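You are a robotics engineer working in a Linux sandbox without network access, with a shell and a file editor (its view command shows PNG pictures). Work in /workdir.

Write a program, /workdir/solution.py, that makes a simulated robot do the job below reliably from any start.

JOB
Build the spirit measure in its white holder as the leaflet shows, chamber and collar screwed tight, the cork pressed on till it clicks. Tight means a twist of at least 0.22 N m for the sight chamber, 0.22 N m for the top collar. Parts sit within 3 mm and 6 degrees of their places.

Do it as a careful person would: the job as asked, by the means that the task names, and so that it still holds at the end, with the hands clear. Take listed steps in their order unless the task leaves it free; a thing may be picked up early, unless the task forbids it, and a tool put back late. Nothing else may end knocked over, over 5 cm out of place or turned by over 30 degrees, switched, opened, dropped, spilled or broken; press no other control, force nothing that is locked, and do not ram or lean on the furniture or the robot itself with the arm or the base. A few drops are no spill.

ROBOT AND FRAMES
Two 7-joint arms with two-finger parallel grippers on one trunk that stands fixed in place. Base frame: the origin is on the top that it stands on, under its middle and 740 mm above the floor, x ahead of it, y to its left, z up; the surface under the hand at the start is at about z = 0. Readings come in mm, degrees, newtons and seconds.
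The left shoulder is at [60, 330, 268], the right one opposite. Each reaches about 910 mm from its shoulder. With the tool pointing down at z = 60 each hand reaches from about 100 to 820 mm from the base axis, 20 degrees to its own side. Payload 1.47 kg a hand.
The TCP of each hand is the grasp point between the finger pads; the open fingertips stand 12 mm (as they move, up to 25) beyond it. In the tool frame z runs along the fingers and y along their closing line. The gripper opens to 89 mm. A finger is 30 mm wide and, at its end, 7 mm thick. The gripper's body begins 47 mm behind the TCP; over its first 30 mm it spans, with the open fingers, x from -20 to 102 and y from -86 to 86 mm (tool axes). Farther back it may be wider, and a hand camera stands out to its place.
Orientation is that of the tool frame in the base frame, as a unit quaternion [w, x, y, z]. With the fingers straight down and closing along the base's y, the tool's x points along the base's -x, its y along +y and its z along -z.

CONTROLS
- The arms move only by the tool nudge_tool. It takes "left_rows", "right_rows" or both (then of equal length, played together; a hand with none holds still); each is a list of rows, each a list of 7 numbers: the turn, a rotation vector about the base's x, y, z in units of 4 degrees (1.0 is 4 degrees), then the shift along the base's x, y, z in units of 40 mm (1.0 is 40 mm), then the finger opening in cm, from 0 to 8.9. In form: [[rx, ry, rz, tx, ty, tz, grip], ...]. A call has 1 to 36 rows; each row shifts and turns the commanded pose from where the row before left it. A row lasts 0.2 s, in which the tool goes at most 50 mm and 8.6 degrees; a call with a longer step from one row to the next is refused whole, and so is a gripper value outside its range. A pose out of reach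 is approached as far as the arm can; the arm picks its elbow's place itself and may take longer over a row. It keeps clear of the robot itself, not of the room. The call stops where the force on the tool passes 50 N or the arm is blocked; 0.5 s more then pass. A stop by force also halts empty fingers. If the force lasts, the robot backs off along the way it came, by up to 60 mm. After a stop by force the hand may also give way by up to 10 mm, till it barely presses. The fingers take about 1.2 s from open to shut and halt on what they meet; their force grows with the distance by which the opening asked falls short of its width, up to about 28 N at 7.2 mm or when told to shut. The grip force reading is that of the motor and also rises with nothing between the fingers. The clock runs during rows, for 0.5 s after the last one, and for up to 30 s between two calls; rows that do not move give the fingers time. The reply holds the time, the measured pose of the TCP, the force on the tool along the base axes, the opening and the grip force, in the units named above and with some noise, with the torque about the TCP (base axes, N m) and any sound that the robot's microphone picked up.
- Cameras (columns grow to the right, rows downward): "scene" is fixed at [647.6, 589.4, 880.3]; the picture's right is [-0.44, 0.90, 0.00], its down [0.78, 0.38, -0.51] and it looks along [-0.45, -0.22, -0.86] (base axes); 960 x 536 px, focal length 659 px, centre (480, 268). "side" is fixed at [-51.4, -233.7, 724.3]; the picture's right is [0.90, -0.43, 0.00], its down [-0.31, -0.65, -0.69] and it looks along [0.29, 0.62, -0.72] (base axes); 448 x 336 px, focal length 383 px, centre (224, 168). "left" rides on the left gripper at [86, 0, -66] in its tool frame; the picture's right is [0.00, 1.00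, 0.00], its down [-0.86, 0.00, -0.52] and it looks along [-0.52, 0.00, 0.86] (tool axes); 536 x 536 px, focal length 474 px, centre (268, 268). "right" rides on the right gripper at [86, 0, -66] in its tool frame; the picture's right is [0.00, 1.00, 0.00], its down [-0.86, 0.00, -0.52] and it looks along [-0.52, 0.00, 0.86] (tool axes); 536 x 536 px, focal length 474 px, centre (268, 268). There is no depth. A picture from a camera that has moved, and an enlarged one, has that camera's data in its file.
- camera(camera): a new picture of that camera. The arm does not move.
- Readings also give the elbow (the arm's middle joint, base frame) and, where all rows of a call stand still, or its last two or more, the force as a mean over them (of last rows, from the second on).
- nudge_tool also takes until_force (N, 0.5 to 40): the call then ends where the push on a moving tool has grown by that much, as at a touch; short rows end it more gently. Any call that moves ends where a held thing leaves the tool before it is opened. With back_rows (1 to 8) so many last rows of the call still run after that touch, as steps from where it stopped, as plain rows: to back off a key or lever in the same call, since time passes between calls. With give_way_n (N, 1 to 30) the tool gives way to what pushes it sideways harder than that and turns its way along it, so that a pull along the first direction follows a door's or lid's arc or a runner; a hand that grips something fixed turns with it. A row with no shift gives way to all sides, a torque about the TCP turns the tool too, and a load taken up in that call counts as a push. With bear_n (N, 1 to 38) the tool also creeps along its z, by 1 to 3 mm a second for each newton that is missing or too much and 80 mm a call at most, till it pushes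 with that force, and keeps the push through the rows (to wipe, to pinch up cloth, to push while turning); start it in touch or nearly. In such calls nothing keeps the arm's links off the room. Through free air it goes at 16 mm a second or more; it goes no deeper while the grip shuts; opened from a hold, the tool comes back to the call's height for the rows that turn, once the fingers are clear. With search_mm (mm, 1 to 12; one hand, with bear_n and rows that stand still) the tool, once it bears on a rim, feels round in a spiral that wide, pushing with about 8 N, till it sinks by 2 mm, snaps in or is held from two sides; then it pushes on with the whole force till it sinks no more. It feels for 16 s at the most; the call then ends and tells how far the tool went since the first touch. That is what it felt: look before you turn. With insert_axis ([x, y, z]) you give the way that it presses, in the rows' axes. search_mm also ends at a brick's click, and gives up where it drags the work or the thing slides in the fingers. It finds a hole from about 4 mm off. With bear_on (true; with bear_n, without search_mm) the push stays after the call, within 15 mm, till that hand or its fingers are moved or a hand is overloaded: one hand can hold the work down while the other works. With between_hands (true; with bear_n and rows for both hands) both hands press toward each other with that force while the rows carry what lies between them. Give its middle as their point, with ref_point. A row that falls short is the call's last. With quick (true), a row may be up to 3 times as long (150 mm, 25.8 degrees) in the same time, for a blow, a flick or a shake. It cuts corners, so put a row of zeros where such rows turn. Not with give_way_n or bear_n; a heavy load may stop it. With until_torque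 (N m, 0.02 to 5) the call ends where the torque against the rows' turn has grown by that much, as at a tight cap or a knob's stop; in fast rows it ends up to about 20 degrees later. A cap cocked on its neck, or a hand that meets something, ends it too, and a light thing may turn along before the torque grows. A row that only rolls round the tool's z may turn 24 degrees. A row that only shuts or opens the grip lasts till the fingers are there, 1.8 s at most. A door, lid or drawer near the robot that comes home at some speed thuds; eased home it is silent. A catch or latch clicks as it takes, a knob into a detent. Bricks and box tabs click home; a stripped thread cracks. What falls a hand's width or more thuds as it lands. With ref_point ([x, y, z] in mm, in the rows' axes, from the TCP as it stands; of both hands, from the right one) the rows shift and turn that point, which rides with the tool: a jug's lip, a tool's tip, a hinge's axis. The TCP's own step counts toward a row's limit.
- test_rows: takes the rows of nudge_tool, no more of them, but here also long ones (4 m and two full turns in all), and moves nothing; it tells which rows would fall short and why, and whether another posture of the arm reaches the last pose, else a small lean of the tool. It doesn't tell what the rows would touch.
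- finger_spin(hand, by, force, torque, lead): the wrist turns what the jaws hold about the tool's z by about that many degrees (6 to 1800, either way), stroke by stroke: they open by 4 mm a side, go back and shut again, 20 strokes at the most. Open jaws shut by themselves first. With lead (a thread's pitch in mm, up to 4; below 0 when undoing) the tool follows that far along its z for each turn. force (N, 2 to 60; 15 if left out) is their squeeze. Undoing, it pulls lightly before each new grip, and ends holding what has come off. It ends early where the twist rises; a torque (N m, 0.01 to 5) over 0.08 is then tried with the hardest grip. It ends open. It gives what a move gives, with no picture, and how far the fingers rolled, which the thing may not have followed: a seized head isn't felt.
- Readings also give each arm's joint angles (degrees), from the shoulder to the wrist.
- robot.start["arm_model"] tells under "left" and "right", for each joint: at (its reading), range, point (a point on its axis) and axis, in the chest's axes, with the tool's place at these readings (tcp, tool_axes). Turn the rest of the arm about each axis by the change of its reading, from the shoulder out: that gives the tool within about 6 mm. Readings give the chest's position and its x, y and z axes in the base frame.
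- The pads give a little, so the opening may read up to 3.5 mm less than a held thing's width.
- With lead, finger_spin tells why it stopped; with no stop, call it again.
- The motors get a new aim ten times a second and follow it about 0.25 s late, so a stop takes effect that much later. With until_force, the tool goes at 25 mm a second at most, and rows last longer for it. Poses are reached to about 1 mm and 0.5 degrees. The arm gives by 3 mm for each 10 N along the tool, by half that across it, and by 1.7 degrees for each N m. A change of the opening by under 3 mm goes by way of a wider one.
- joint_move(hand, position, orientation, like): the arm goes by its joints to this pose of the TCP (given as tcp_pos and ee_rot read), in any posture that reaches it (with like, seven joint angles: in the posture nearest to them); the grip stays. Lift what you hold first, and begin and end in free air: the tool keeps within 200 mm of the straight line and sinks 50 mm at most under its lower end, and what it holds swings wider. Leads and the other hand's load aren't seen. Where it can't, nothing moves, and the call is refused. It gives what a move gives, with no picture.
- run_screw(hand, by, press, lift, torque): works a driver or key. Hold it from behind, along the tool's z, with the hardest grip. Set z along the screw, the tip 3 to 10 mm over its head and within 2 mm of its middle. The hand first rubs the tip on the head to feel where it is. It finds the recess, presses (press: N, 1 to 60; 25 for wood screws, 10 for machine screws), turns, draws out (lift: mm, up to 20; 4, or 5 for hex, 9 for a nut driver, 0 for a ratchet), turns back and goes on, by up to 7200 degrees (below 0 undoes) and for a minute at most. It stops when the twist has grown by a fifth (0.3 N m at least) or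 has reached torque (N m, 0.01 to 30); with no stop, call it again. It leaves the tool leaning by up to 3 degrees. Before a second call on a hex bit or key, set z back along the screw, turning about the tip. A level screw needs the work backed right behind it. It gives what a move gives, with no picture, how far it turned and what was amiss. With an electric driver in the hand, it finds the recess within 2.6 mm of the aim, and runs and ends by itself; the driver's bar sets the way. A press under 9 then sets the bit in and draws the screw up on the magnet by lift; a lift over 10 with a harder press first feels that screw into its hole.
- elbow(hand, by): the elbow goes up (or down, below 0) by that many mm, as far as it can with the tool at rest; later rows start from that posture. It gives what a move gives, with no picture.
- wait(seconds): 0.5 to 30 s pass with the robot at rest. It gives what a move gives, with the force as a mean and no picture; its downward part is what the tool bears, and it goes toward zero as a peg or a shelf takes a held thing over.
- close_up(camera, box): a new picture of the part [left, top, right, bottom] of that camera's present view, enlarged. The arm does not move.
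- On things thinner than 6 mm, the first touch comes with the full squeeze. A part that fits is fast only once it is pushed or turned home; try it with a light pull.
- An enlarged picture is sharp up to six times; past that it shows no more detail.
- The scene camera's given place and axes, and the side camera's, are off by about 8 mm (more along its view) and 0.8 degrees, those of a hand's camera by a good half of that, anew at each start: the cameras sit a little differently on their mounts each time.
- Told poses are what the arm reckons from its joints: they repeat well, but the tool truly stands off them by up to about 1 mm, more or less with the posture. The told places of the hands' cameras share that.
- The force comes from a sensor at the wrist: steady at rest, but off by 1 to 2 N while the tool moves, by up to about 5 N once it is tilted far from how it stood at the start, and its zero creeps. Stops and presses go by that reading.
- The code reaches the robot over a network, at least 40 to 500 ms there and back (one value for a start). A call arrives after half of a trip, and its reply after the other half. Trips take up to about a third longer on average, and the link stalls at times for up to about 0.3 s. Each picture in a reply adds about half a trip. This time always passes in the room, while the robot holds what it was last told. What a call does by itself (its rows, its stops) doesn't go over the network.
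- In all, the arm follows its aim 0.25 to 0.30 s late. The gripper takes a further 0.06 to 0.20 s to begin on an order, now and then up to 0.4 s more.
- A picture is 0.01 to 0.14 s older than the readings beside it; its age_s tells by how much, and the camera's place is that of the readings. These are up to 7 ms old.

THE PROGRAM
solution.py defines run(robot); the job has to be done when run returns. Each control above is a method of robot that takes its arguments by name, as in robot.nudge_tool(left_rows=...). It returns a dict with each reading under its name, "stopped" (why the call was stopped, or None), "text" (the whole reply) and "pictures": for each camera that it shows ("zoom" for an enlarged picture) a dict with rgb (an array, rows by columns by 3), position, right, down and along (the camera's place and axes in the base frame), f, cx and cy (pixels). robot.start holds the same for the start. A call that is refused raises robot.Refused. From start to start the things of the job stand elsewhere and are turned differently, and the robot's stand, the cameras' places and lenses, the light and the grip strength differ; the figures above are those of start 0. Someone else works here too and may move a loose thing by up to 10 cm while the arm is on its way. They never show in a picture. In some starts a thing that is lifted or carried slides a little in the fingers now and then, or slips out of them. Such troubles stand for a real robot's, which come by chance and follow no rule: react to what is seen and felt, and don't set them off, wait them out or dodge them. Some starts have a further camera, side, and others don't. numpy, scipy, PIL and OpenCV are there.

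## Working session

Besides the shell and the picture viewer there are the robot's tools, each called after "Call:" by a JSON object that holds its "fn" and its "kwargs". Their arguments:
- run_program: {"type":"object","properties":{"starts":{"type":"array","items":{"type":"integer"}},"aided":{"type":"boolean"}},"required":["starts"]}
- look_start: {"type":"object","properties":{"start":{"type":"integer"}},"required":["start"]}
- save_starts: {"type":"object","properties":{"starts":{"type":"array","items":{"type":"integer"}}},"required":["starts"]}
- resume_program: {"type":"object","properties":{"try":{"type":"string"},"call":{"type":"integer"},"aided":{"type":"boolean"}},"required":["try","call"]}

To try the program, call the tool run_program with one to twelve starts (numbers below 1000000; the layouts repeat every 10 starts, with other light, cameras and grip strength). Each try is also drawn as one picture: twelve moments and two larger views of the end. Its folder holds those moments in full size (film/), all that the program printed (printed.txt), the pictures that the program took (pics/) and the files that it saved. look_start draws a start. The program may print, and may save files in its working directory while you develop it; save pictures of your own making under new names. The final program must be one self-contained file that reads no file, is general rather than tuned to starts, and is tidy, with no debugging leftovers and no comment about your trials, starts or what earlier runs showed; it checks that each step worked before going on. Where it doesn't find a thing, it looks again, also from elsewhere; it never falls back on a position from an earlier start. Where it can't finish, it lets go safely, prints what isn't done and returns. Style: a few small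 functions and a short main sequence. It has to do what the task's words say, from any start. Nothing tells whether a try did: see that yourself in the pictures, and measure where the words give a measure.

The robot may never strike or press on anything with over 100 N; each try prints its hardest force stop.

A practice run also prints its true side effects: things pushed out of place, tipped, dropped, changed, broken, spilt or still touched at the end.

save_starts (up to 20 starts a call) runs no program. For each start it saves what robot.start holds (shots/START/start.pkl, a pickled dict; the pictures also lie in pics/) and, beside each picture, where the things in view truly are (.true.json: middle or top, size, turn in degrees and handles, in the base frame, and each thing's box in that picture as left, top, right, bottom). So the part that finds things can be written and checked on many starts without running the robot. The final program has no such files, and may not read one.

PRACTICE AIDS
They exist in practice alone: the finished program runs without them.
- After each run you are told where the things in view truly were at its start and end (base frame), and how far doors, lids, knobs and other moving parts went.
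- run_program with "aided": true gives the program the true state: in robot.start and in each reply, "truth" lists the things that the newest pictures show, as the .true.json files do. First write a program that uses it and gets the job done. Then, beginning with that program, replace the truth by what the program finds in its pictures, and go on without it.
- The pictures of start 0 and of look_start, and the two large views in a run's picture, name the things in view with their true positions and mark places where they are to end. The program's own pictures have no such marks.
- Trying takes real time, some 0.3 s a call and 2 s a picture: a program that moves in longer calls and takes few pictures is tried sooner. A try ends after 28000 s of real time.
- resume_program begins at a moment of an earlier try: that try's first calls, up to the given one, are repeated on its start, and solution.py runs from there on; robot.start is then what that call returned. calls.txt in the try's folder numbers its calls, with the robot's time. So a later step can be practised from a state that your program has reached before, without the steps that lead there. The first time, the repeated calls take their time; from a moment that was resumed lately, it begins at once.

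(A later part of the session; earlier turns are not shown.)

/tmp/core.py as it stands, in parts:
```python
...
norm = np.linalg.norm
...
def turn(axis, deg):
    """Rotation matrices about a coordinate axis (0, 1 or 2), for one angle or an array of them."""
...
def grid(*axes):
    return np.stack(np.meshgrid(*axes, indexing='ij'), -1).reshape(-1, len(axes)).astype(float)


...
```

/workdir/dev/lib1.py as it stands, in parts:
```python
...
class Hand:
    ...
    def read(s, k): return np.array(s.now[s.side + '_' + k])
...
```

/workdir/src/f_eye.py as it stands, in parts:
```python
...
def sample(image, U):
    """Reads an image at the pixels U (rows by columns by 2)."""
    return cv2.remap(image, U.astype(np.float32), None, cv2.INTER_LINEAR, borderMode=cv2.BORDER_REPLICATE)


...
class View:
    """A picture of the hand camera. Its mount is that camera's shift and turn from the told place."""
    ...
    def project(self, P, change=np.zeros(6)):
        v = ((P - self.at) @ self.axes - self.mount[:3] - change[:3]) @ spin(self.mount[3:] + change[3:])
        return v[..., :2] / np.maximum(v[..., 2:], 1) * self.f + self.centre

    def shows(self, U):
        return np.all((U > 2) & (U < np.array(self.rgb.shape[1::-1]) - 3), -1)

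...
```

```bash
cd /workdir; cat src/x_phys.py src/y1.py src/y2.py; cat tools/mont.py
```

```text
import pickle, time
np.set_printoptions(precision=2,suppress=True,linewidth=220)
LOG=[]
def draw(view,things,others,tag):
    im=(255*(view.rgb/255.)**.75).astype(np.uint8).copy()
    P,N=view.outline(things,others,1.2)
    for q in view.project(P): cv2.circle(im,tuple(np.round(q*16).astype(int)),12,(0,255,0),-1,cv2.LINE_AA,4)
    im=im[::-1,::-1,::-1].copy(); cv2.putText(im,tag,(3,14),0,.5,(0,255,255),1)
    draw.n+=1; cv2.imwrite(f'v{draw.n:03d}.jpg',im)
draw.n=0
_call=Hand.call
def call(self,control,**a):
    t=time.time()
    try: r=_call(self,control,**a)
    except self.robot.Refused as e: print('  REFUSED',control,a.get('like'),e); raise
    if control not in('camera','close_up'):
        extra=' | '.join(l for l in r['text'].split('\n') if l.split(':')[0] not in r or l.startswith('stopped') or l.startswith('sound'))
        print(f"  {r['t']:.1f} {control} {({k:v for k,v in a.items() if k not in('left_rows','right_rows','hand','position','orientation','like')})} p={self.p} lean={180-lean(self.R):.1f} yaw={heading(-self.R[:,0]):.0f} gap={self.gap} g={r[self.side+'_gripper_force']} F={self.force} T={self.torque}",('q=%s like %s'%(self.q.round(),np.round(a['like'])) if control=='joint_move' else ''),r['stopped'] or '',extra)
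    return r
Hand.call=call
def vfit(tag,things,views,spread,others=(),**k):
    p0=things[0].p.copy(); LOG.append((tag,[(t.name,t.p.copy(),t.R.copy()) for t in things],[(t.name,t.p.copy(),t.R.copy()) for t in others],[dict(rgb=v.rgb,f=v.f,centre=v.centre,axes=v.axes,at=v.at,mount=v.mount.copy(),fing=[(f.shape.boxes,f.R,f.p) for f in v.fingers]) for v in views],spread,k))
    m=fit(things,views,spread,others,**k); print(f'FIT {tag} v{draw.n+1} match {m:.2f} p={things[0].p} moved={things[0].p-p0} lean={lean(things[0].R):.1f} yaw={heading(things[0].R[:,0]):.1f}')
    for v in views: draw(v,things,others,f'{tag} {m:.2f}')
    return m
def grasp(part,R):
    z=tip(part.width); p=part.p-R@[9*np.clip(-3*R[2,0],-1,1),0,z-10]
    lowest=p[2]+R[2,2]*(z-4)-11*abs(R[2,0])-4
    return p+UP*(part.p[2]+part.hold[0]+1.5-lowest),R
def truth(hand):
    r=hand.robot.camera(camera='scene'); print('TRUTH',[(t['name'].split()[-1],*map(int,t['centre']),t['tilt'],int(t['yaw'])) for t in r['truth'] if t['name'] in NAMES.values() and norm(np.subtract(t['centre'][:2],hand.p[:2]))<60])
NAMES={'valve body':'valve body','spring':'valve spring','plunger':'plunger','lower seal':'chamber seal','upper seal':'chamber seal','sight chamber':'sight chamber','top collar':'top collar','size ring':'size ring','cork':'bottle cork'}
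def setup(robot):
    room=Room(); holder=make_holder(); parts=make_parts(); room.things=[holder]+parts
    X=Room.CORNER[0]+np.arange(Room.CELLS[0])*4.; room.inland=np.tile((X-420)[:,None],(1,Room.CELLS[1]))
    hand=Hand(robot,'left',room); eye=Eye(hand)
    T={'valve body':(95,573.3,0),'spring':(357,609,0),'plunger':(362,548,0),'lower seal':(214,597,18),'upper seal':(214,677,18),'sight chamber':(308,305,0),'top collar':(228,280,0),'size ring':(192,466,0),'cork':(336,214,0)}
    for p in parts: p.p=np.array(T[p.name],float)
    parts[0].R=turn(2,54); holder.p=np.array([305.,450,0])
    return room,holder,parts,hand,eye
def pick(hand,eye,part):
    while True:
        opts=list(product(range(0,360,15),(0,10,20,30,-10,-20,-30,-40,-50))); gap=part.width+18
        hand.jaws(gap)
        i=hand.go([grasp(part,tool(*o)) for o in opts],[0 if not p else 4+abs(p)/20 for _,p in opts],80,gap,part); R=tool(*opts[i]); print('GRASP',part.name,opts[i])
        others=[t for t in hand.room.things if t is not part]
        views=[eye.close(part.middle,part.shape.size+20)]; sp=[2,2,0,0,0,3*(len(part.shape.boxes)>0)]
        vfit(part.name+' hover',[part],views,sp,others)
        p,R=grasp(part,R); hand.glide(p+retreat(R)*(part.shape.height-part.hold[0]+6),R)
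        vfit(part.name+' low',[part],[eye.close(part.middle,part.shape.size+14)],np.multiply(sp,[.5,.5,0,0,0,.5]),others)
        p,R=grasp(part,R); hand.glide(p,R,4,until_force=4)
        hand.jaws(part.width-part.squeeze); part.p=part.p-R[:,1]*((part.p-hand.p)@R[:,1]); hand.held=part
        hand.glide(p+UP*12,pace=5); hand.glide(hand.aim[0]+retreat(R)*60)
        inhand(hand,eye,part)
        if not opts[i][1]: return
        spot=np.array([340.,560,0]); place(hand,part,spot,range(0,360,15),40)
        inhand(hand,eye,part); hand.glide(*onto(hand,part,spot+UP*10)); hand.glide(hand.aim[0]-UP*10.5,pace=1,until_force=3)
        hand.held=None; hand.jaws(gap); hand.glide(hand.aim[0]+retreat(hand.R)*80)
def inhand(hand,eye,part):
    if 'seal' in part.name:
        y=unit(hand.R[:,1]-part.R[:,2]*(part.R[:,2]@hand.R[:,1])); part.R=np.c_[np.cross(y,part.R[:,2]),y,part.R[:,2]]; part.squash[1]=hand.gap/38.9
    vfit(part.name+' held',[part],[eye.close(part.middle,part.shape.size+14)],[1.5,.4,1.5,.5,3,3*(len(part.shape.boxes)>0)],axes=hand.R)
    print('   in tool',(part.p-hand.p)@hand.R)
def onto(hand,part,foot,yaw=0):
    Q=turn(2,yaw)@Rot.align_vectors([UP],[part.R[:,2]])[0].as_matrix()
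    return foot+Q@(hand.p-part.p),Q@hand.R
def place(hand,part,foot,yaws,rise):
    return hand.go([onto(hand,part,foot,y) for y in yaws],None,rise,target=part)
def over(hand,eye,holder,parts,k):
    part=parts[k]; stack=parts[:k] or [holder]; top=max(t.p[2]+t.shape.height for t in stack); axis=stack[0].p*[1,1,0]
    yaws=[heading(holder.R[:,0])-heading(part.R[:,0])] if k==0 else range(0,360,15)
    place(hand,part,axis+UP*(top+8),yaws,32)
    inhand(hand,eye,part)
    vfit('stack',stack,[eye.close(axis+UP*(top-(25 if k else 8)),90 if k else 130)],[1,1,0,0,0,.5],[part]+([holder] if k else []))
    axis=stack[0].p*[1,1,0]
    hand.glide(*onto(hand,part,axis+UP*(top+4),heading(holder.R[:,0])-heading(part.R[:,0]) if k==0 else 0))
    return axis,top
def down(hand,part,z,pace=1.,force=4):
    while part.p[2]-z>.7:
        d=min(part.p[2]-z,36*pace)
        if not hand.glide(hand.aim[0]-UP*d,pace=pace,until_force=force): break
    print('   foot at',part.p)
def leave(hand,eye,holder,parts,k,rise=70):
    part=parts[k]; part.squash[1]=1; hand.held=None; hand.jaws(part.width+18); hand.glide(hand.aim[0]+UP*rise)
    vfit(part.name+' placed',[part],[eye.close(part.middle,part.shape.size+25)],[1,1,2,2,2,2*(k==0)],[holder]+parts[:k])
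def calibrate(hand,eye,holder):
    views=[]
    for yaws,pitch,d in (((60,75,90),0,200),((120,150,165),0,220),((-150,-120),0,200),((-60,-45),-20,260)):
        hand.go([eye.facing(holder.p+UP*10,tool(y,pitch),d) for y in yaws]); views.append(eye.close(holder.p+UP*10,160))
    vfit('holder',[holder],views,[3,3,0,0,0,2],loose=[3,3,3,.4,.4,.4]); vfit('holder',[holder],views,[1,1,0,0,0,2],loose=[1,1,1,.2,.2,.2]); print('mount',eye.mount)


def save(tag,room,hand,eye):
    print('STATE',tag,'t',hand.t)
    pickle.dump(dict(things=[(t.p,t.R) for t in room.things],held=hand.held and hand.held.name,grip=hand.grip,aim=hand.aim,mount=eye.mount,start={k:v for k,v in hand.robot.start.items()}),open(f'state_{tag}.pkl','wb'))
def restore(robot,path):
    S=pickle.load(open(path,'rb')); robot.start.update({k:v for k,v in S['start'].items() if k not in robot.start or k=='pictures'})
    room,holder,parts,hand,eye=setup(robot); hand.call('wait',seconds=.5)
    for t,(p,R) in zip(room.things,S['things']):
        t.p,t.R=p,R
        if t.name==S['held']: hand.held=t
    hand.grip,hand.aim=S['grip'],S['aim']; eye.mount[:]=S['mount']
    return room,holder,parts,hand,eye
_note=Hand.note
def note(self,r): self.t=r['t']; return _note(self,r)
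Hand.note=note
def seal_down(hand,eye,parts,k):
    part=parts[k]; z0=parts[k-1].p[2]+parts[k-1].shape.height-18 if k==5 else 46
    for z in (z0+22,z0+17,z0+12,z0+7.5):
        down(hand,part,z,1 if z<z0+20 else 3); draw(eye.close(part.middle,70),[part],parts[:k],'seal at %d'%z)
    part.p[2]=z0
def spin_on(hand,eye,parts,k,by=720):
    part=parts[k]; hand.held=None
    for i in range(4):
        r=hand.robot.finger_spin(hand='left',by=by,force=15,torque=.3,lead=3); hand.note(r); print('SPIN',r['t'],hand.p,hand.gap,hand.force,hand.q,r['text'].split('chest axes')[1].split('\n')[1:]); hand.aim=hand.p,hand.R; hand.grip=hand.gap
        truth(hand)
        vfit('spun',[part],[eye.close(part.middle,100)],[.5,.5,4,1,1,0],parts[:k])
        if r['stopped']: break
def screw(hand,eye,holder,parts,k):
    part=parts[k]; down(hand,part,part.seat+20,3); down(hand,part,part.seat); 
    draw(eye.close(part.middle,100),[part],parts[:k],'down'); truth(hand); save('on%d'%k,hand.room,hand,eye)
    spin_on(hand,eye,parts,k,1440)
def run(robot):
    room,holder,parts,hand,eye=restore(robot,'/workdir/runs/014_start1/state_done4.pkl')
    try:
        hand.glide(hand.aim[0]-UP*70); spin_on(hand,eye,parts,4); leave(hand,eye,holder,parts,4); save('done4',room,hand,eye)
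        for k in range(5,9):
            part=parts[k]; pick(hand,eye,part); over(hand,eye,holder,parts,k); save('over%d'%k,room,hand,eye)
            if k in(3,5): seal_down(hand,eye,parts,k)
            elif k in(4,6): screw(hand,eye,holder,parts,k)
            elif k==7: down(hand,part,part.seat-2)
            else:
                down(hand,part,part.seat-3); truth(hand); draw(eye.close(part.middle,70),[part],parts[:k],'touch'); save('on8',room,hand,eye)
                for f in (8,14,20,30):
                    hand.glide(hand.aim[0]-UP*16,pace=.7,until_force=f); truth(hand); print(part.p)
                    vfit('pressed',[part],[eye.close(part.middle,70)],[.5,.5,3,1,1,0],parts[:k])
            leave(hand,eye,holder,parts,k); truth(hand); save('done%d'%k,room,hand,eye)
    finally:
        pickle.dump(LOG,open('log.pkl','wb'))
def run(robot):
    room=Room(); hand=Hand(robot,'left',room); eye=Eye(hand); D=[]
    right=Hand(robot,'right',room); right.go([(np.array([330.,-520,400]),tool(y)) for y in (90,120,150,180)])
    base=hand.arm.shoulder*[1,1,0]
    for az in (80,42,0,-42,-80):
        P=base+turn(2,az)@[270,0,0]
        hand.go([eye.facing(P,tool(az+y,-28),480) for y in (0,180)])
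        r=robot.camera(camera='left'); D.append((r['pictures']['left'],r['truth'],hand.gap,hand.q))
    pickle.dump(D,open('survey.pkl','wb'))
#!/usr/bin/env python3
# mont.py out cols [-r180] [-s scale] files...
import sys, numpy as np
from PIL import Image, ImageDraw
a=sys.argv[1:]; out=a.pop(0); cols=int(a.pop(0)); r180=False; sc=1
while a[0].startswith('-'):
    o=a.pop(0)
    if o=='-r180': r180=True
    if o=='-s': sc=float(a.pop(0))
ims=[Image.open(f).convert('RGB') for f in a]
if r180: ims=[i.rotate(180) for i in ims]
ims=[i.resize((int(i.width*sc),int(i.height*sc)),Image.LANCZOS) for i in ims]
w=max(i.width for i in ims); h=max(i.height for i in ims)
rows=(len(ims)+cols-1)//cols
M=Image.new('RGB',(w*cols,h*rows))
for k,(i,f) in enumerate(zip(ims,a)):
    ImageDraw.Draw(i).text((3,3),f.replace('runs/','').replace('pics/','').replace('.png','')[-40:],fill=(255,255,0))
    M.paste(i,((k%cols)*w,(k//cols)*h))
M.save(out)
```

```bash
cd /workdir; ls runs/018_start0/pics; python3 tools/mont.py /tmp/m1.png 5 -s 0.7 runs/018_start0/pics/00[1-9]*left.png runs/018_start1/pics/00[1-9]*left.png runs/018_start2/pics/00[1-9]*left.png; python3 -c "
import pickle
D=pickle.load(open('runs/018_start0/survey.pkl','rb'))
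for t in D[1][1]: print(t)
"
```

```text
000_left.json
000_left.png
000_right.json
000_right.png
000_scene.json
000_scene.png
000_side.json
000_side.png
008_left.json
008_left.png
011_left.json
011_left.png
013_left.json
013_left.png
016_left.json
016_left.png
020_left.json
020_left.png
{'name': 'valve body', 'centre': [121.0, 202.0, 30.0], 'size': [78.0, 51.0, 60.0], 'yaw': -70.0, 'tilt': 0, 'foot_top_z': [0.0, 60.0]}
{'name': 'valve spring', 'centre': [196.0, 595.0, 13.0], 'size': [16.0, 15.0, 26.0], 'yaw': -118.0, 'tilt': 0, 'foot_top_z': [0.0, 26.0]}
{'name': 'plunger', 'centre': [147.0, 558.0, 25.0], 'size': [18.0, 18.0, 50.0], 'yaw': 119.0, 'tilt': 0, 'foot_top_z': [0.0, 50.0]}
{'name': 'chamber seal', 'centre': [318.0, 580.0, 21.0], 'size': [39.0, 39.0, 6.0], 'yaw': -3.0, 'tilt': 0, 'foot_top_z': [18.0, 24.0]}
{'name': 'chamber seal', 'centre': [314.0, 500.0, 21.0], 'size': [39.0, 39.0, 6.0], 'yaw': -3.0, 'tilt': 0, 'foot_top_z': [18.0, 24.0]}
{'name': 'size ring', 'centre': [389.0, 370.0, 6.0], 'size': [44.0, 44.0, 11.0], 'yaw': -146.0, 'tilt': 0, 'foot_top_z': [0.0, 11.0]}
{'name': 'sight chamber', 'centre': [221.0, 296.0, 34.0], 'size': [38.0, 38.0, 68.0], 'yaw': -58.0, 'tilt': 0, 'foot_top_z': [0.0, 68.0]}
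{'name': 'top collar', 'centre': [97.0, 79.0, 27.0], 'size': [40.0, 40.0, 54.0], 'yaw': 56.0, 'tilt': 0, 'foot_top_z': [0.0, 54.0]}
{'name': 'bottle cork', 'centre': [216.0, 356.0, 13.0], 'size': [26.0, 26.0, 26.0], 'yaw': -73.0, 'tilt': 0, 'foot_top_z': [0.0, 26.0]}
{'name': 'grip block', 'centre': [335.0, -430.0, 61.0], 'size': [28.0, 40.0, 112.0], 'yaw': -90.0, 'tilt': 0, 'foot_top_z': [5.0, 117.0]}
{'name': 'drying board', 'centre': [356.0, 537.0, 16.0], 'size': [150.0, 150.0, 32.0], 'yaw': -93.0, 'tilt': 0, 'foot_top_z': [0.0, 32.0]}
{'name': 'divider', 'centre': [380.0, 695.0, 34.0], 'size': [165.0, 5.0, 55.0], 'yaw': 180.0, 'tilt': 0, 'foot_top_z': [6.0, 61.0]}
{'name': 'shaker tray', 'centre': [285.0, -430.0, 7.0], 'size': [260.0, 220.0, 14.0], 'yaw': -90.0, 'tilt': 0, 'foot_top_z': [0.0, 14.0]}
{'name': 'neck seal', 'centre': [335.0, -352.0, 9.0], 'size': [44.0, 44.0, 8.0], 'yaw': 0.0, 'tilt': 0, 'foot_top_z': [5.0, 13.0]}
{'name': 'divider rest', 'centre': [380.0, 695.0, 10.0], 'size': [100.0, 44.0, 20.0], 'yaw': 180.0, 'tilt': 0, 'foot_top_z': [0.0, 20.0]}
```

View /tmp/m1.png

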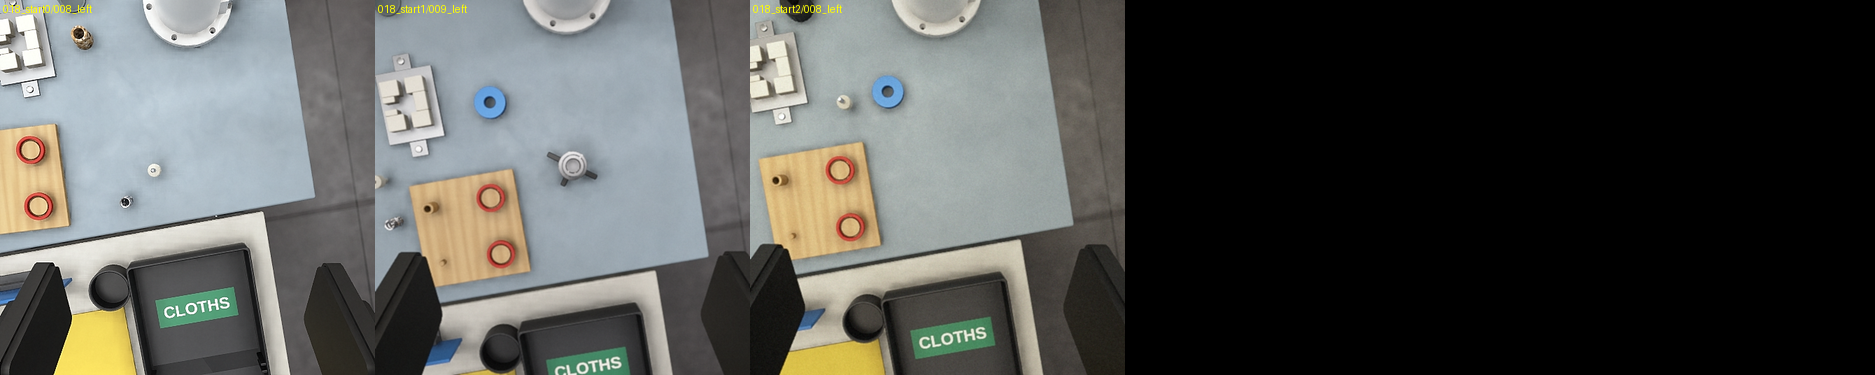

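```bash
cd /workdir; f(){ for s in "$@"; do ls runs/018_start$s/pics/*left.png | tail -5; done; }; python3 tools/mont.py /tmp/m1.png 5 -s 0.72 $(f 0 1 2 3); python3 tools/mont.py /tmp/m2.png 5 -s 0.72 $(f 4 5 6);  python3 tools/mont.py /tmp/m3.png 5 -s 0.72 $(f 7 8 9)
```

```text
(no output)
```

View /tmp/m1.png

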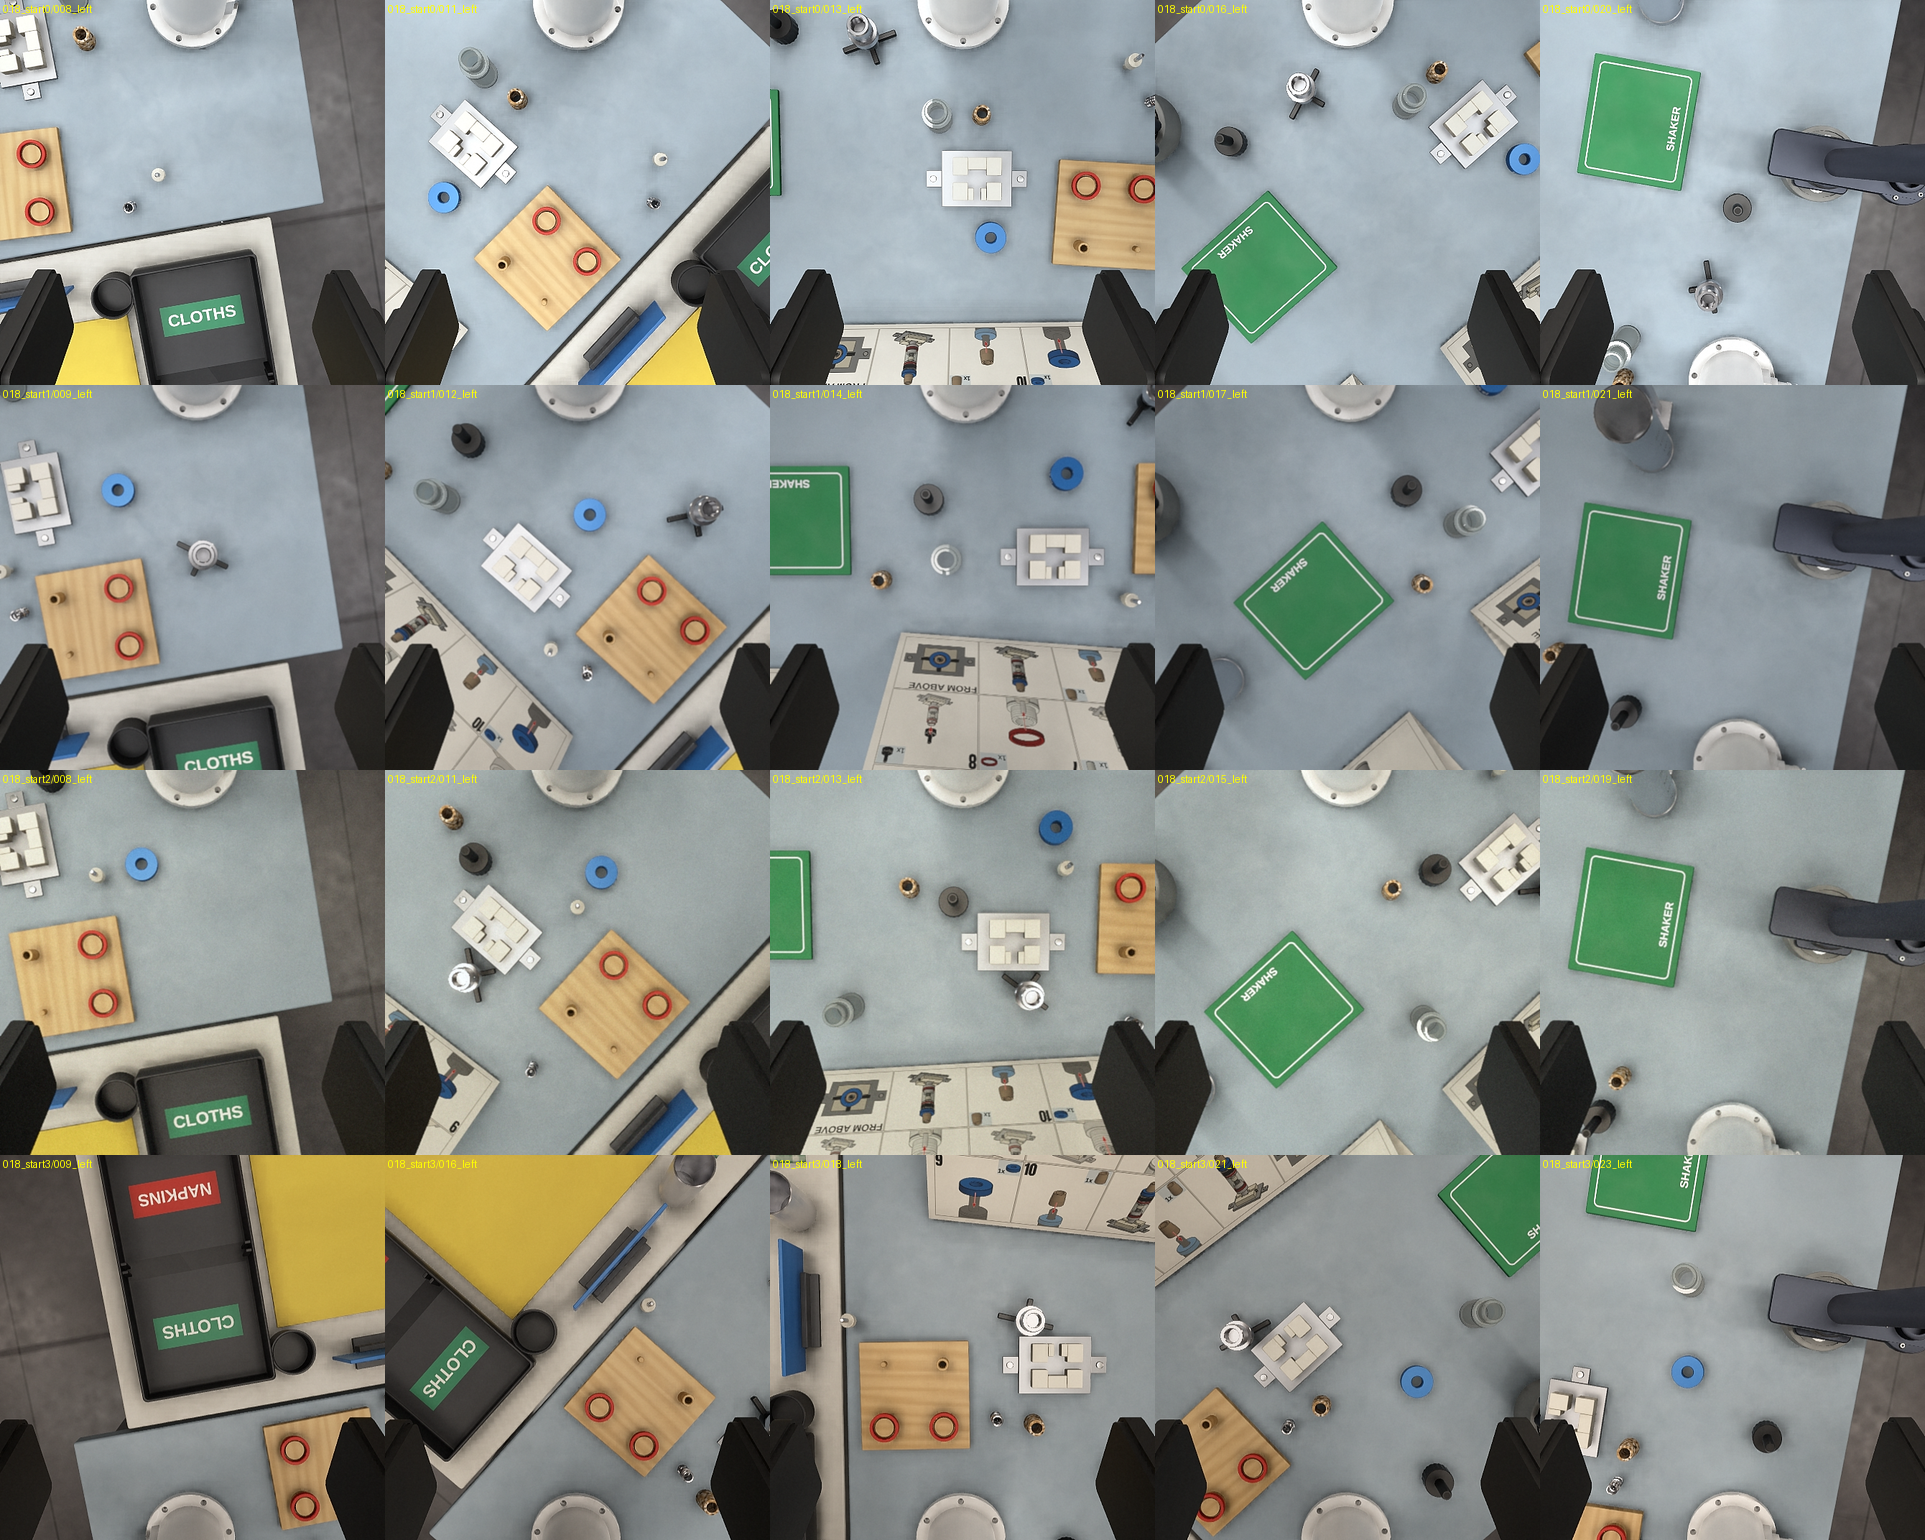

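View /tmp/m2.png

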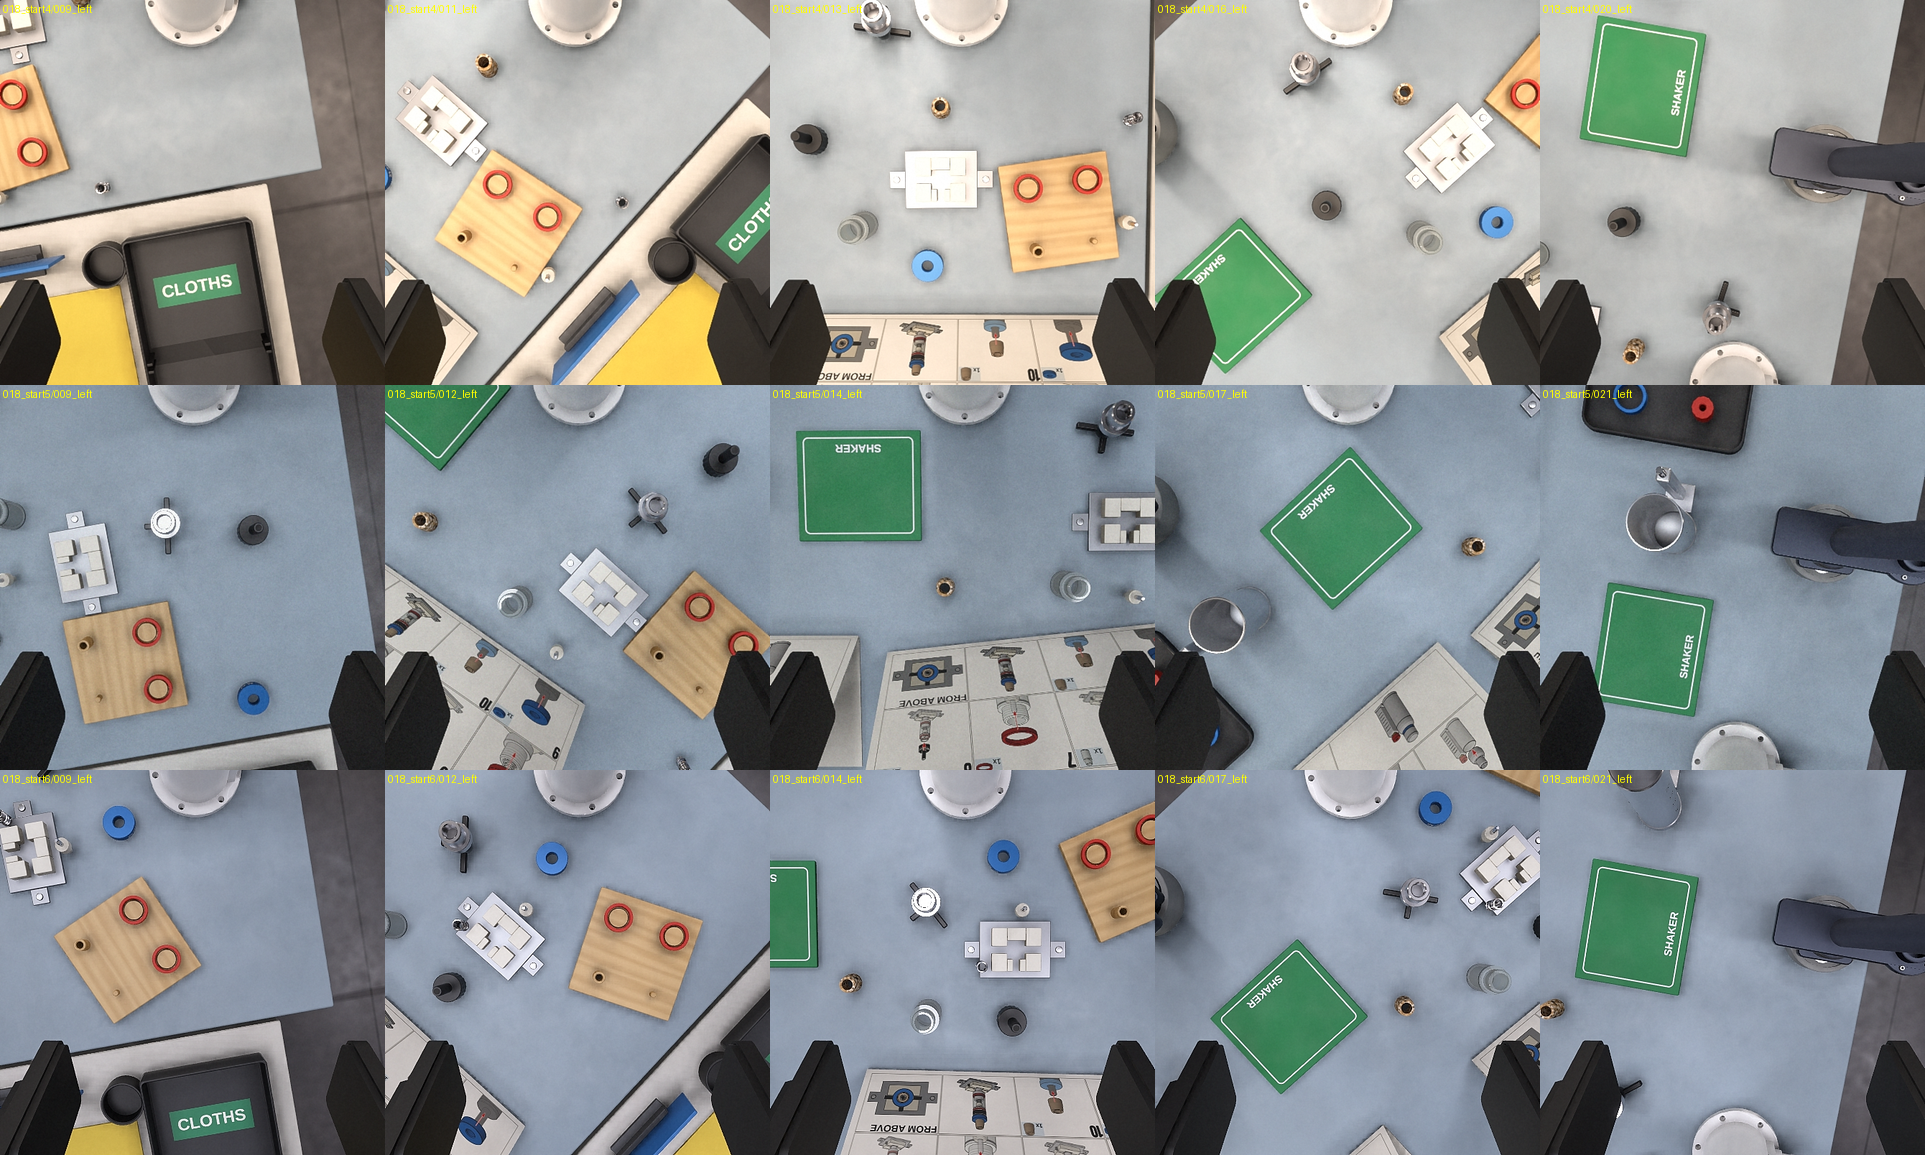

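View /tmp/m3.png

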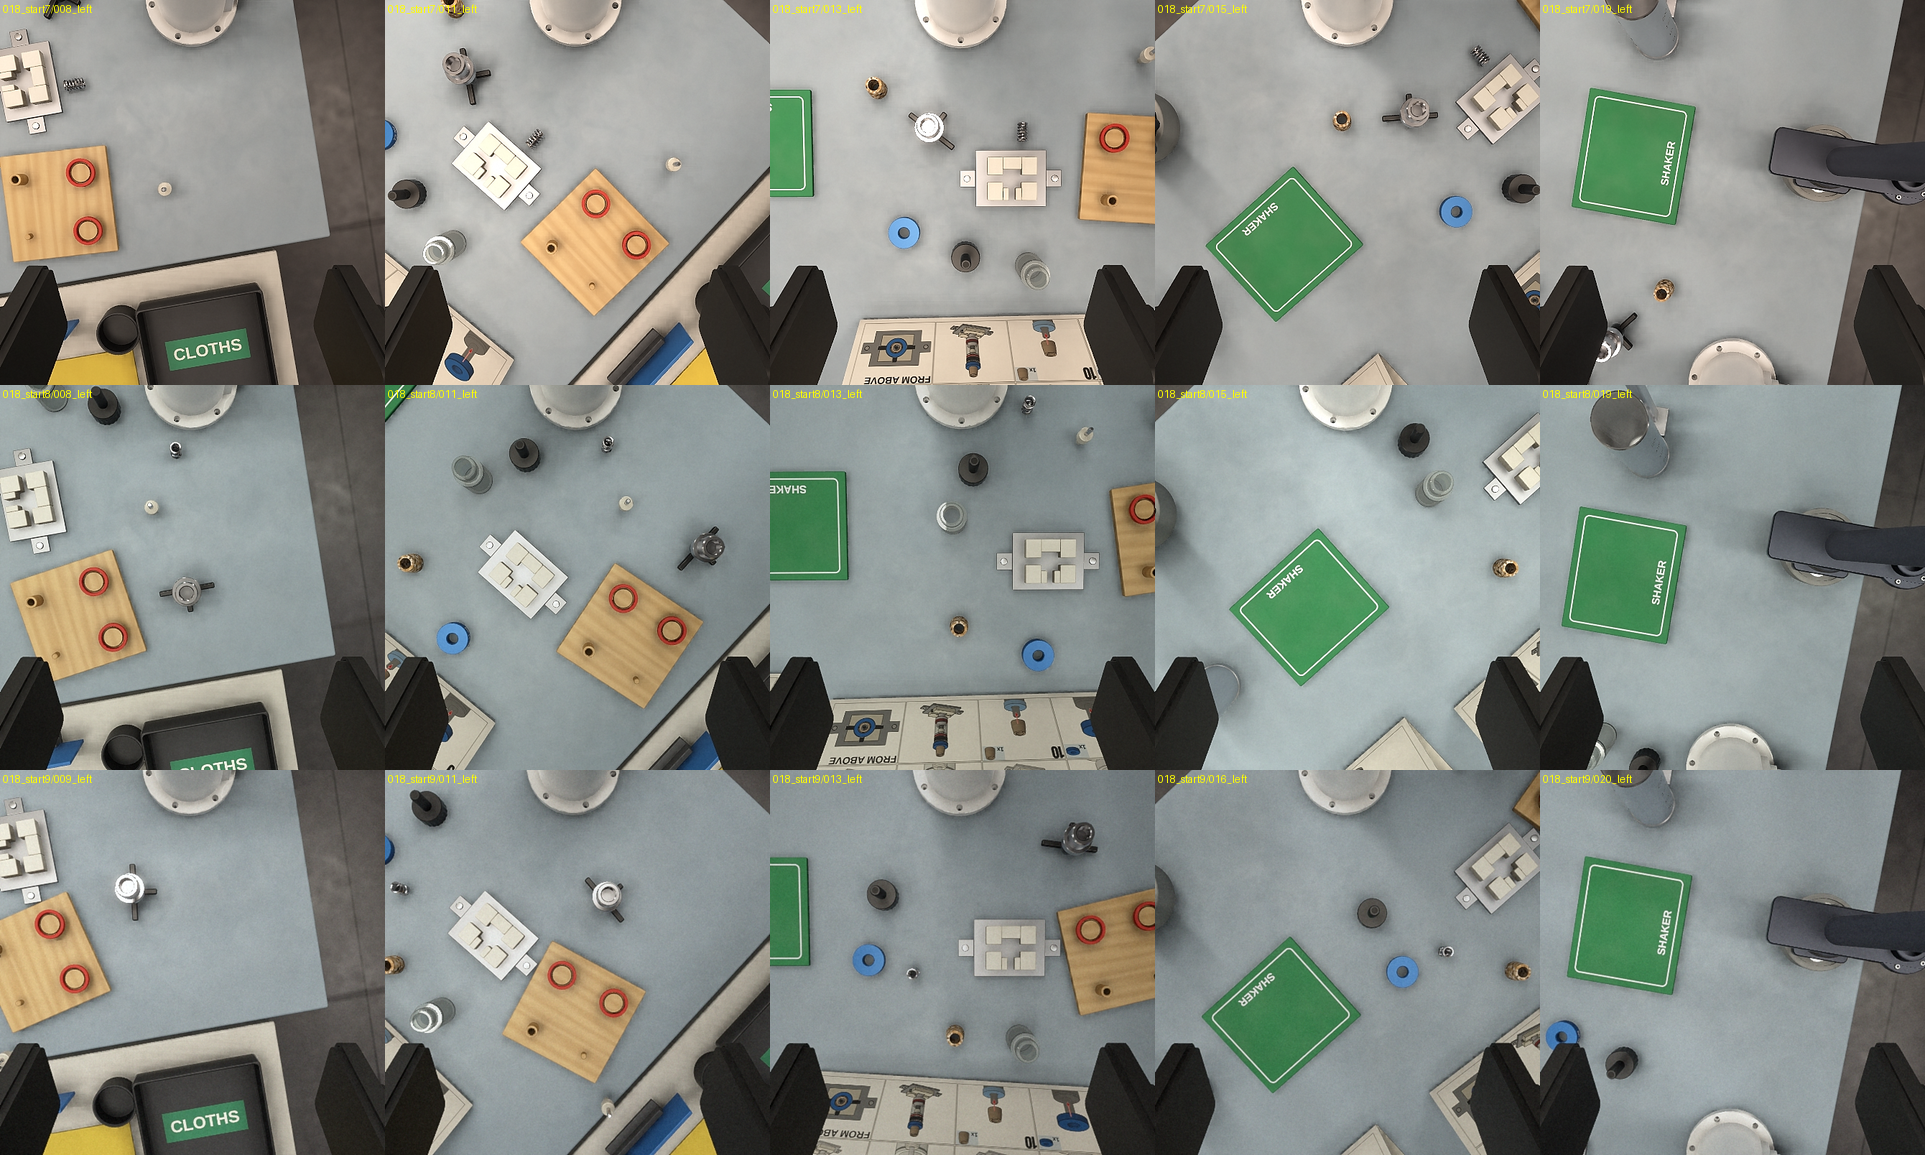

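```bash
cd /workdir; cat > an/s0.py <<'EOF'
import pickle,glob,sys,time
exec(''.join(open(f).read() for f in sorted(glob.glob('/workdir/src/[a-h]_*.py'))))
np.set_printoptions(precision=2,suppress=True,linewidth=200)
NAMES={'valve body':'valve body','spring':'valve spring','plunger':'plunger','lower seal':'chamber seal','upper seal':'chamber seal','sight chamber':'sight chamber','top collar':'top collar','size ring':'size ring','cork':'bottle cork'}
class FH:
    def __init__(s,gap): s.gap=gap
    def stands(s,p,R): s.p,s.R=p,R
def load(s):
    D=pickle.load(open(f'/workdir/runs/018_start{s}/survey.pkl','rb')); mount=np.zeros(6)
    views=[View(d[0],FH(d[2]),mount) for d in D]; T={}
    for d in D:
        for t in d[1]: T[(t['name'],tuple(t['centre']))]=t
    return views,list(T.values())
EOF
cat > an/s1.py <<'EOF'
exec(open('/workdir/an/s0.py').read())
M=np.array([[1/3,1/3,1/3],[1,0,-1],[-.5,1,-.5]]).T
for s in range(10):
    views,T=load(s); out=[]
    for v in views:
        G=grid(np.arange(60,400,5),np.arange(100,560,5),[0]); U=v.project(G); U=U[v.shows(U)]
        c=sample(v.shades,U[None])[0]@M; out.append(np.median(c,0))
    print(s,*out); print('   ',[(t['name'],t['centre'],t['tilt']) for t in T if t['name'] in NAMES.values() and (t['tilt'] or t['foot_top_z'][0] not in(0,18))], len([t for t in T if t['name'] in NAMES.values()]), [t['centre'] for t in T if 'board' in t['name']])
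EOF
python3 an/s1.py
```

```text
0 [ 5.38 -0.11  0.01] [ 5.39 -0.11  0.01] [ 5.3  -0.11  0.01] [ 5.31 -0.11  0.01] [ 5.39 -0.11  0.01]
    [] 9 [[356.0, 537.0, 16.0]]
1 [ 5.25 -0.1   0.01] [ 5.24 -0.1   0.01] [ 5.19 -0.1   0.01] [ 5.17 -0.1   0.01] [ 5.1  -0.1   0.01]
    [] 9 [[254.0, 637.0, 16.0]]
2 [ 5.27 -0.04  0.03] [ 5.24 -0.04  0.03] [ 5.26 -0.04  0.03] [ 5.3  -0.03  0.03] [ 5.27 -0.04  0.03]
    [] 9 [[274.0, 591.0, 16.0]]
3 [5.01 0.07 0.01] [5.06 0.08 0.01] [ 5.13 -0.02  0.01] [ 5.07 -0.03  0.01] [ 5.22 -0.03  0.01]
    [] 9 [[263.0, 393.0, 16.0]]
4 [5.38 0.01 0.01] [5.43 0.01 0.01] [5.39 0.01 0.01] [5.42 0.01 0.01] [5.33 0.01 0.01]
    [] 9 [[352.0, 463.0, 16.0]]
5 [ 5.19 -0.16  0.  ] [ 5.21 -0.16  0.  ] [ 5.13 -0.16  0.  ] [ 5.2  -0.17  0.  ] [ 5.03 -0.16  0.01]
    [] 9 [[222.0, 698.0, 16.0]]
6 [ 5.2  -0.16 -0.01] [ 5.22 -0.16 -0.01] [ 5.21 -0.16 -0.01] [ 5.23 -0.16 -0.01] [ 5.21 -0.16 -0.01]
    [('valve spring', [328.0, 352.0, 19.0], 0)] 9 [[197.0, 558.0, 16.0]]
7 [5.26 0.02 0.01] [5.33 0.02 0.01] [5.28 0.02 0.01] [5.25 0.02 0.01] [5.26 0.02 0.01]
    [('valve spring', [240.0, 416.0, 7.0], 90)] 9 [[293.0, 576.0, 16.0]]
8 [ 5.25 -0.06  0.03] [ 5.2  -0.06  0.03] [ 5.12 -0.06  0.03] [ 5.32 -0.06  0.03] [ 5.23 -0.06  0.03]
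    [] 9 [[270.0, 619.0, 16.0]]
9 [ 5.26 -0.06  0.02] [ 5.19 -0.06  0.02] [ 5.09 -0.06  0.02] [ 5.14 -0.06  0.02] [ 5.2  -0.06  0.02]
    [] 9 [[310.0, 555.0, 16.0]]
```

```bash
cd /workdir; cat > an/s2.py <<'EOF'
exec(open('/workdir/an/s0.py').read())
TINTS=np.array([[1/3,1/3,1/3],[1,0,-1],[-.5,1,-.5]]).T
def prep(views):
    ring=np.array([60,330,0])+(turn(2,np.arange(-90,90,2.))[...,0][:,None]*np.arange(90,140,3)[:,None]).reshape(-1,3)
    c=[]
    for v in views:
        U=v.project(ring); U=U[v.shows(U)]
        if len(U): c.append(sample(v.shades,U[None])[0]@TINTS)
    table=np.median(np.vstack(c),0)
    for v in views:
        t=cv2.GaussianBlur(v.shades,(0,0),1.2)@TINTS-table
        like=norm(t[...,1:],axis=2)<.035
        t[...,0]-=np.median(t[like,0])
        v.tint=(v.shades@TINTS-table-[np.median((v.shades@TINTS-table)[like,0]),0,0]).astype(np.float32)
        g=np.sqrt((np.array(v.slopes)**2).mean(3).sum(0))
        v.bare=(norm(t[...,1:],axis=2)<.04)&(t[...,0]>-.6)&(t[...,0]<.35)&(g<.016)
        v.t=t; v.g=g
if __name__=='__main__':
    ims=[]
    for s in (0,2,4,5,9):
        views,T=load(s); prep(views)
        row=[]
        for v in views[1:4:1]+views[4:]:
            im=v.rgb.copy(); im[~v.bare]=im[~v.bare]//2+np.array([120,0,120],np.uint8); row.append(im)
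        ims.append(np.hstack(row))
        print(s,[np.percentile(v.g[v.bare],[50,95]).round(4)*100 for v in views])
    cv2.imwrite('/tmp/m1.png',cv2.resize(np.vstack(ims),None,fx=.7,fy=.7,interpolation=cv2.INTER_AREA)[...,::-1])
EOF
python3 an/s2.py
```

```text
0 [array([0.24, 0.89]), array([0.21, 0.95]), array([0.22, 0.94]), array([0.22, 0.9 ]), array([0.21, 0.91])]
2 [array([0.37, 0.99]), array([0.38, 1.01]), array([0.37, 1.03]), array([0.37, 0.97]), array([0.36, 0.97])]
4 [array([0.25, 0.85]), array([0.23, 0.99]), array([0.23, 1.  ]), array([0.24, 0.94]), array([0.23, 0.88])]
5 [array([0.42, 1.01]), array([0.44, 1.1 ]), array([0.46, 1.12]), array([0.44, 1.09]), array([0.43, 1.07])]
9 [array([0.4 , 0.95]), array([0.44, 1.06]), array([0.47, 1.1 ]), array([0.45, 1.07]), array([0.42, 1.03])]
```

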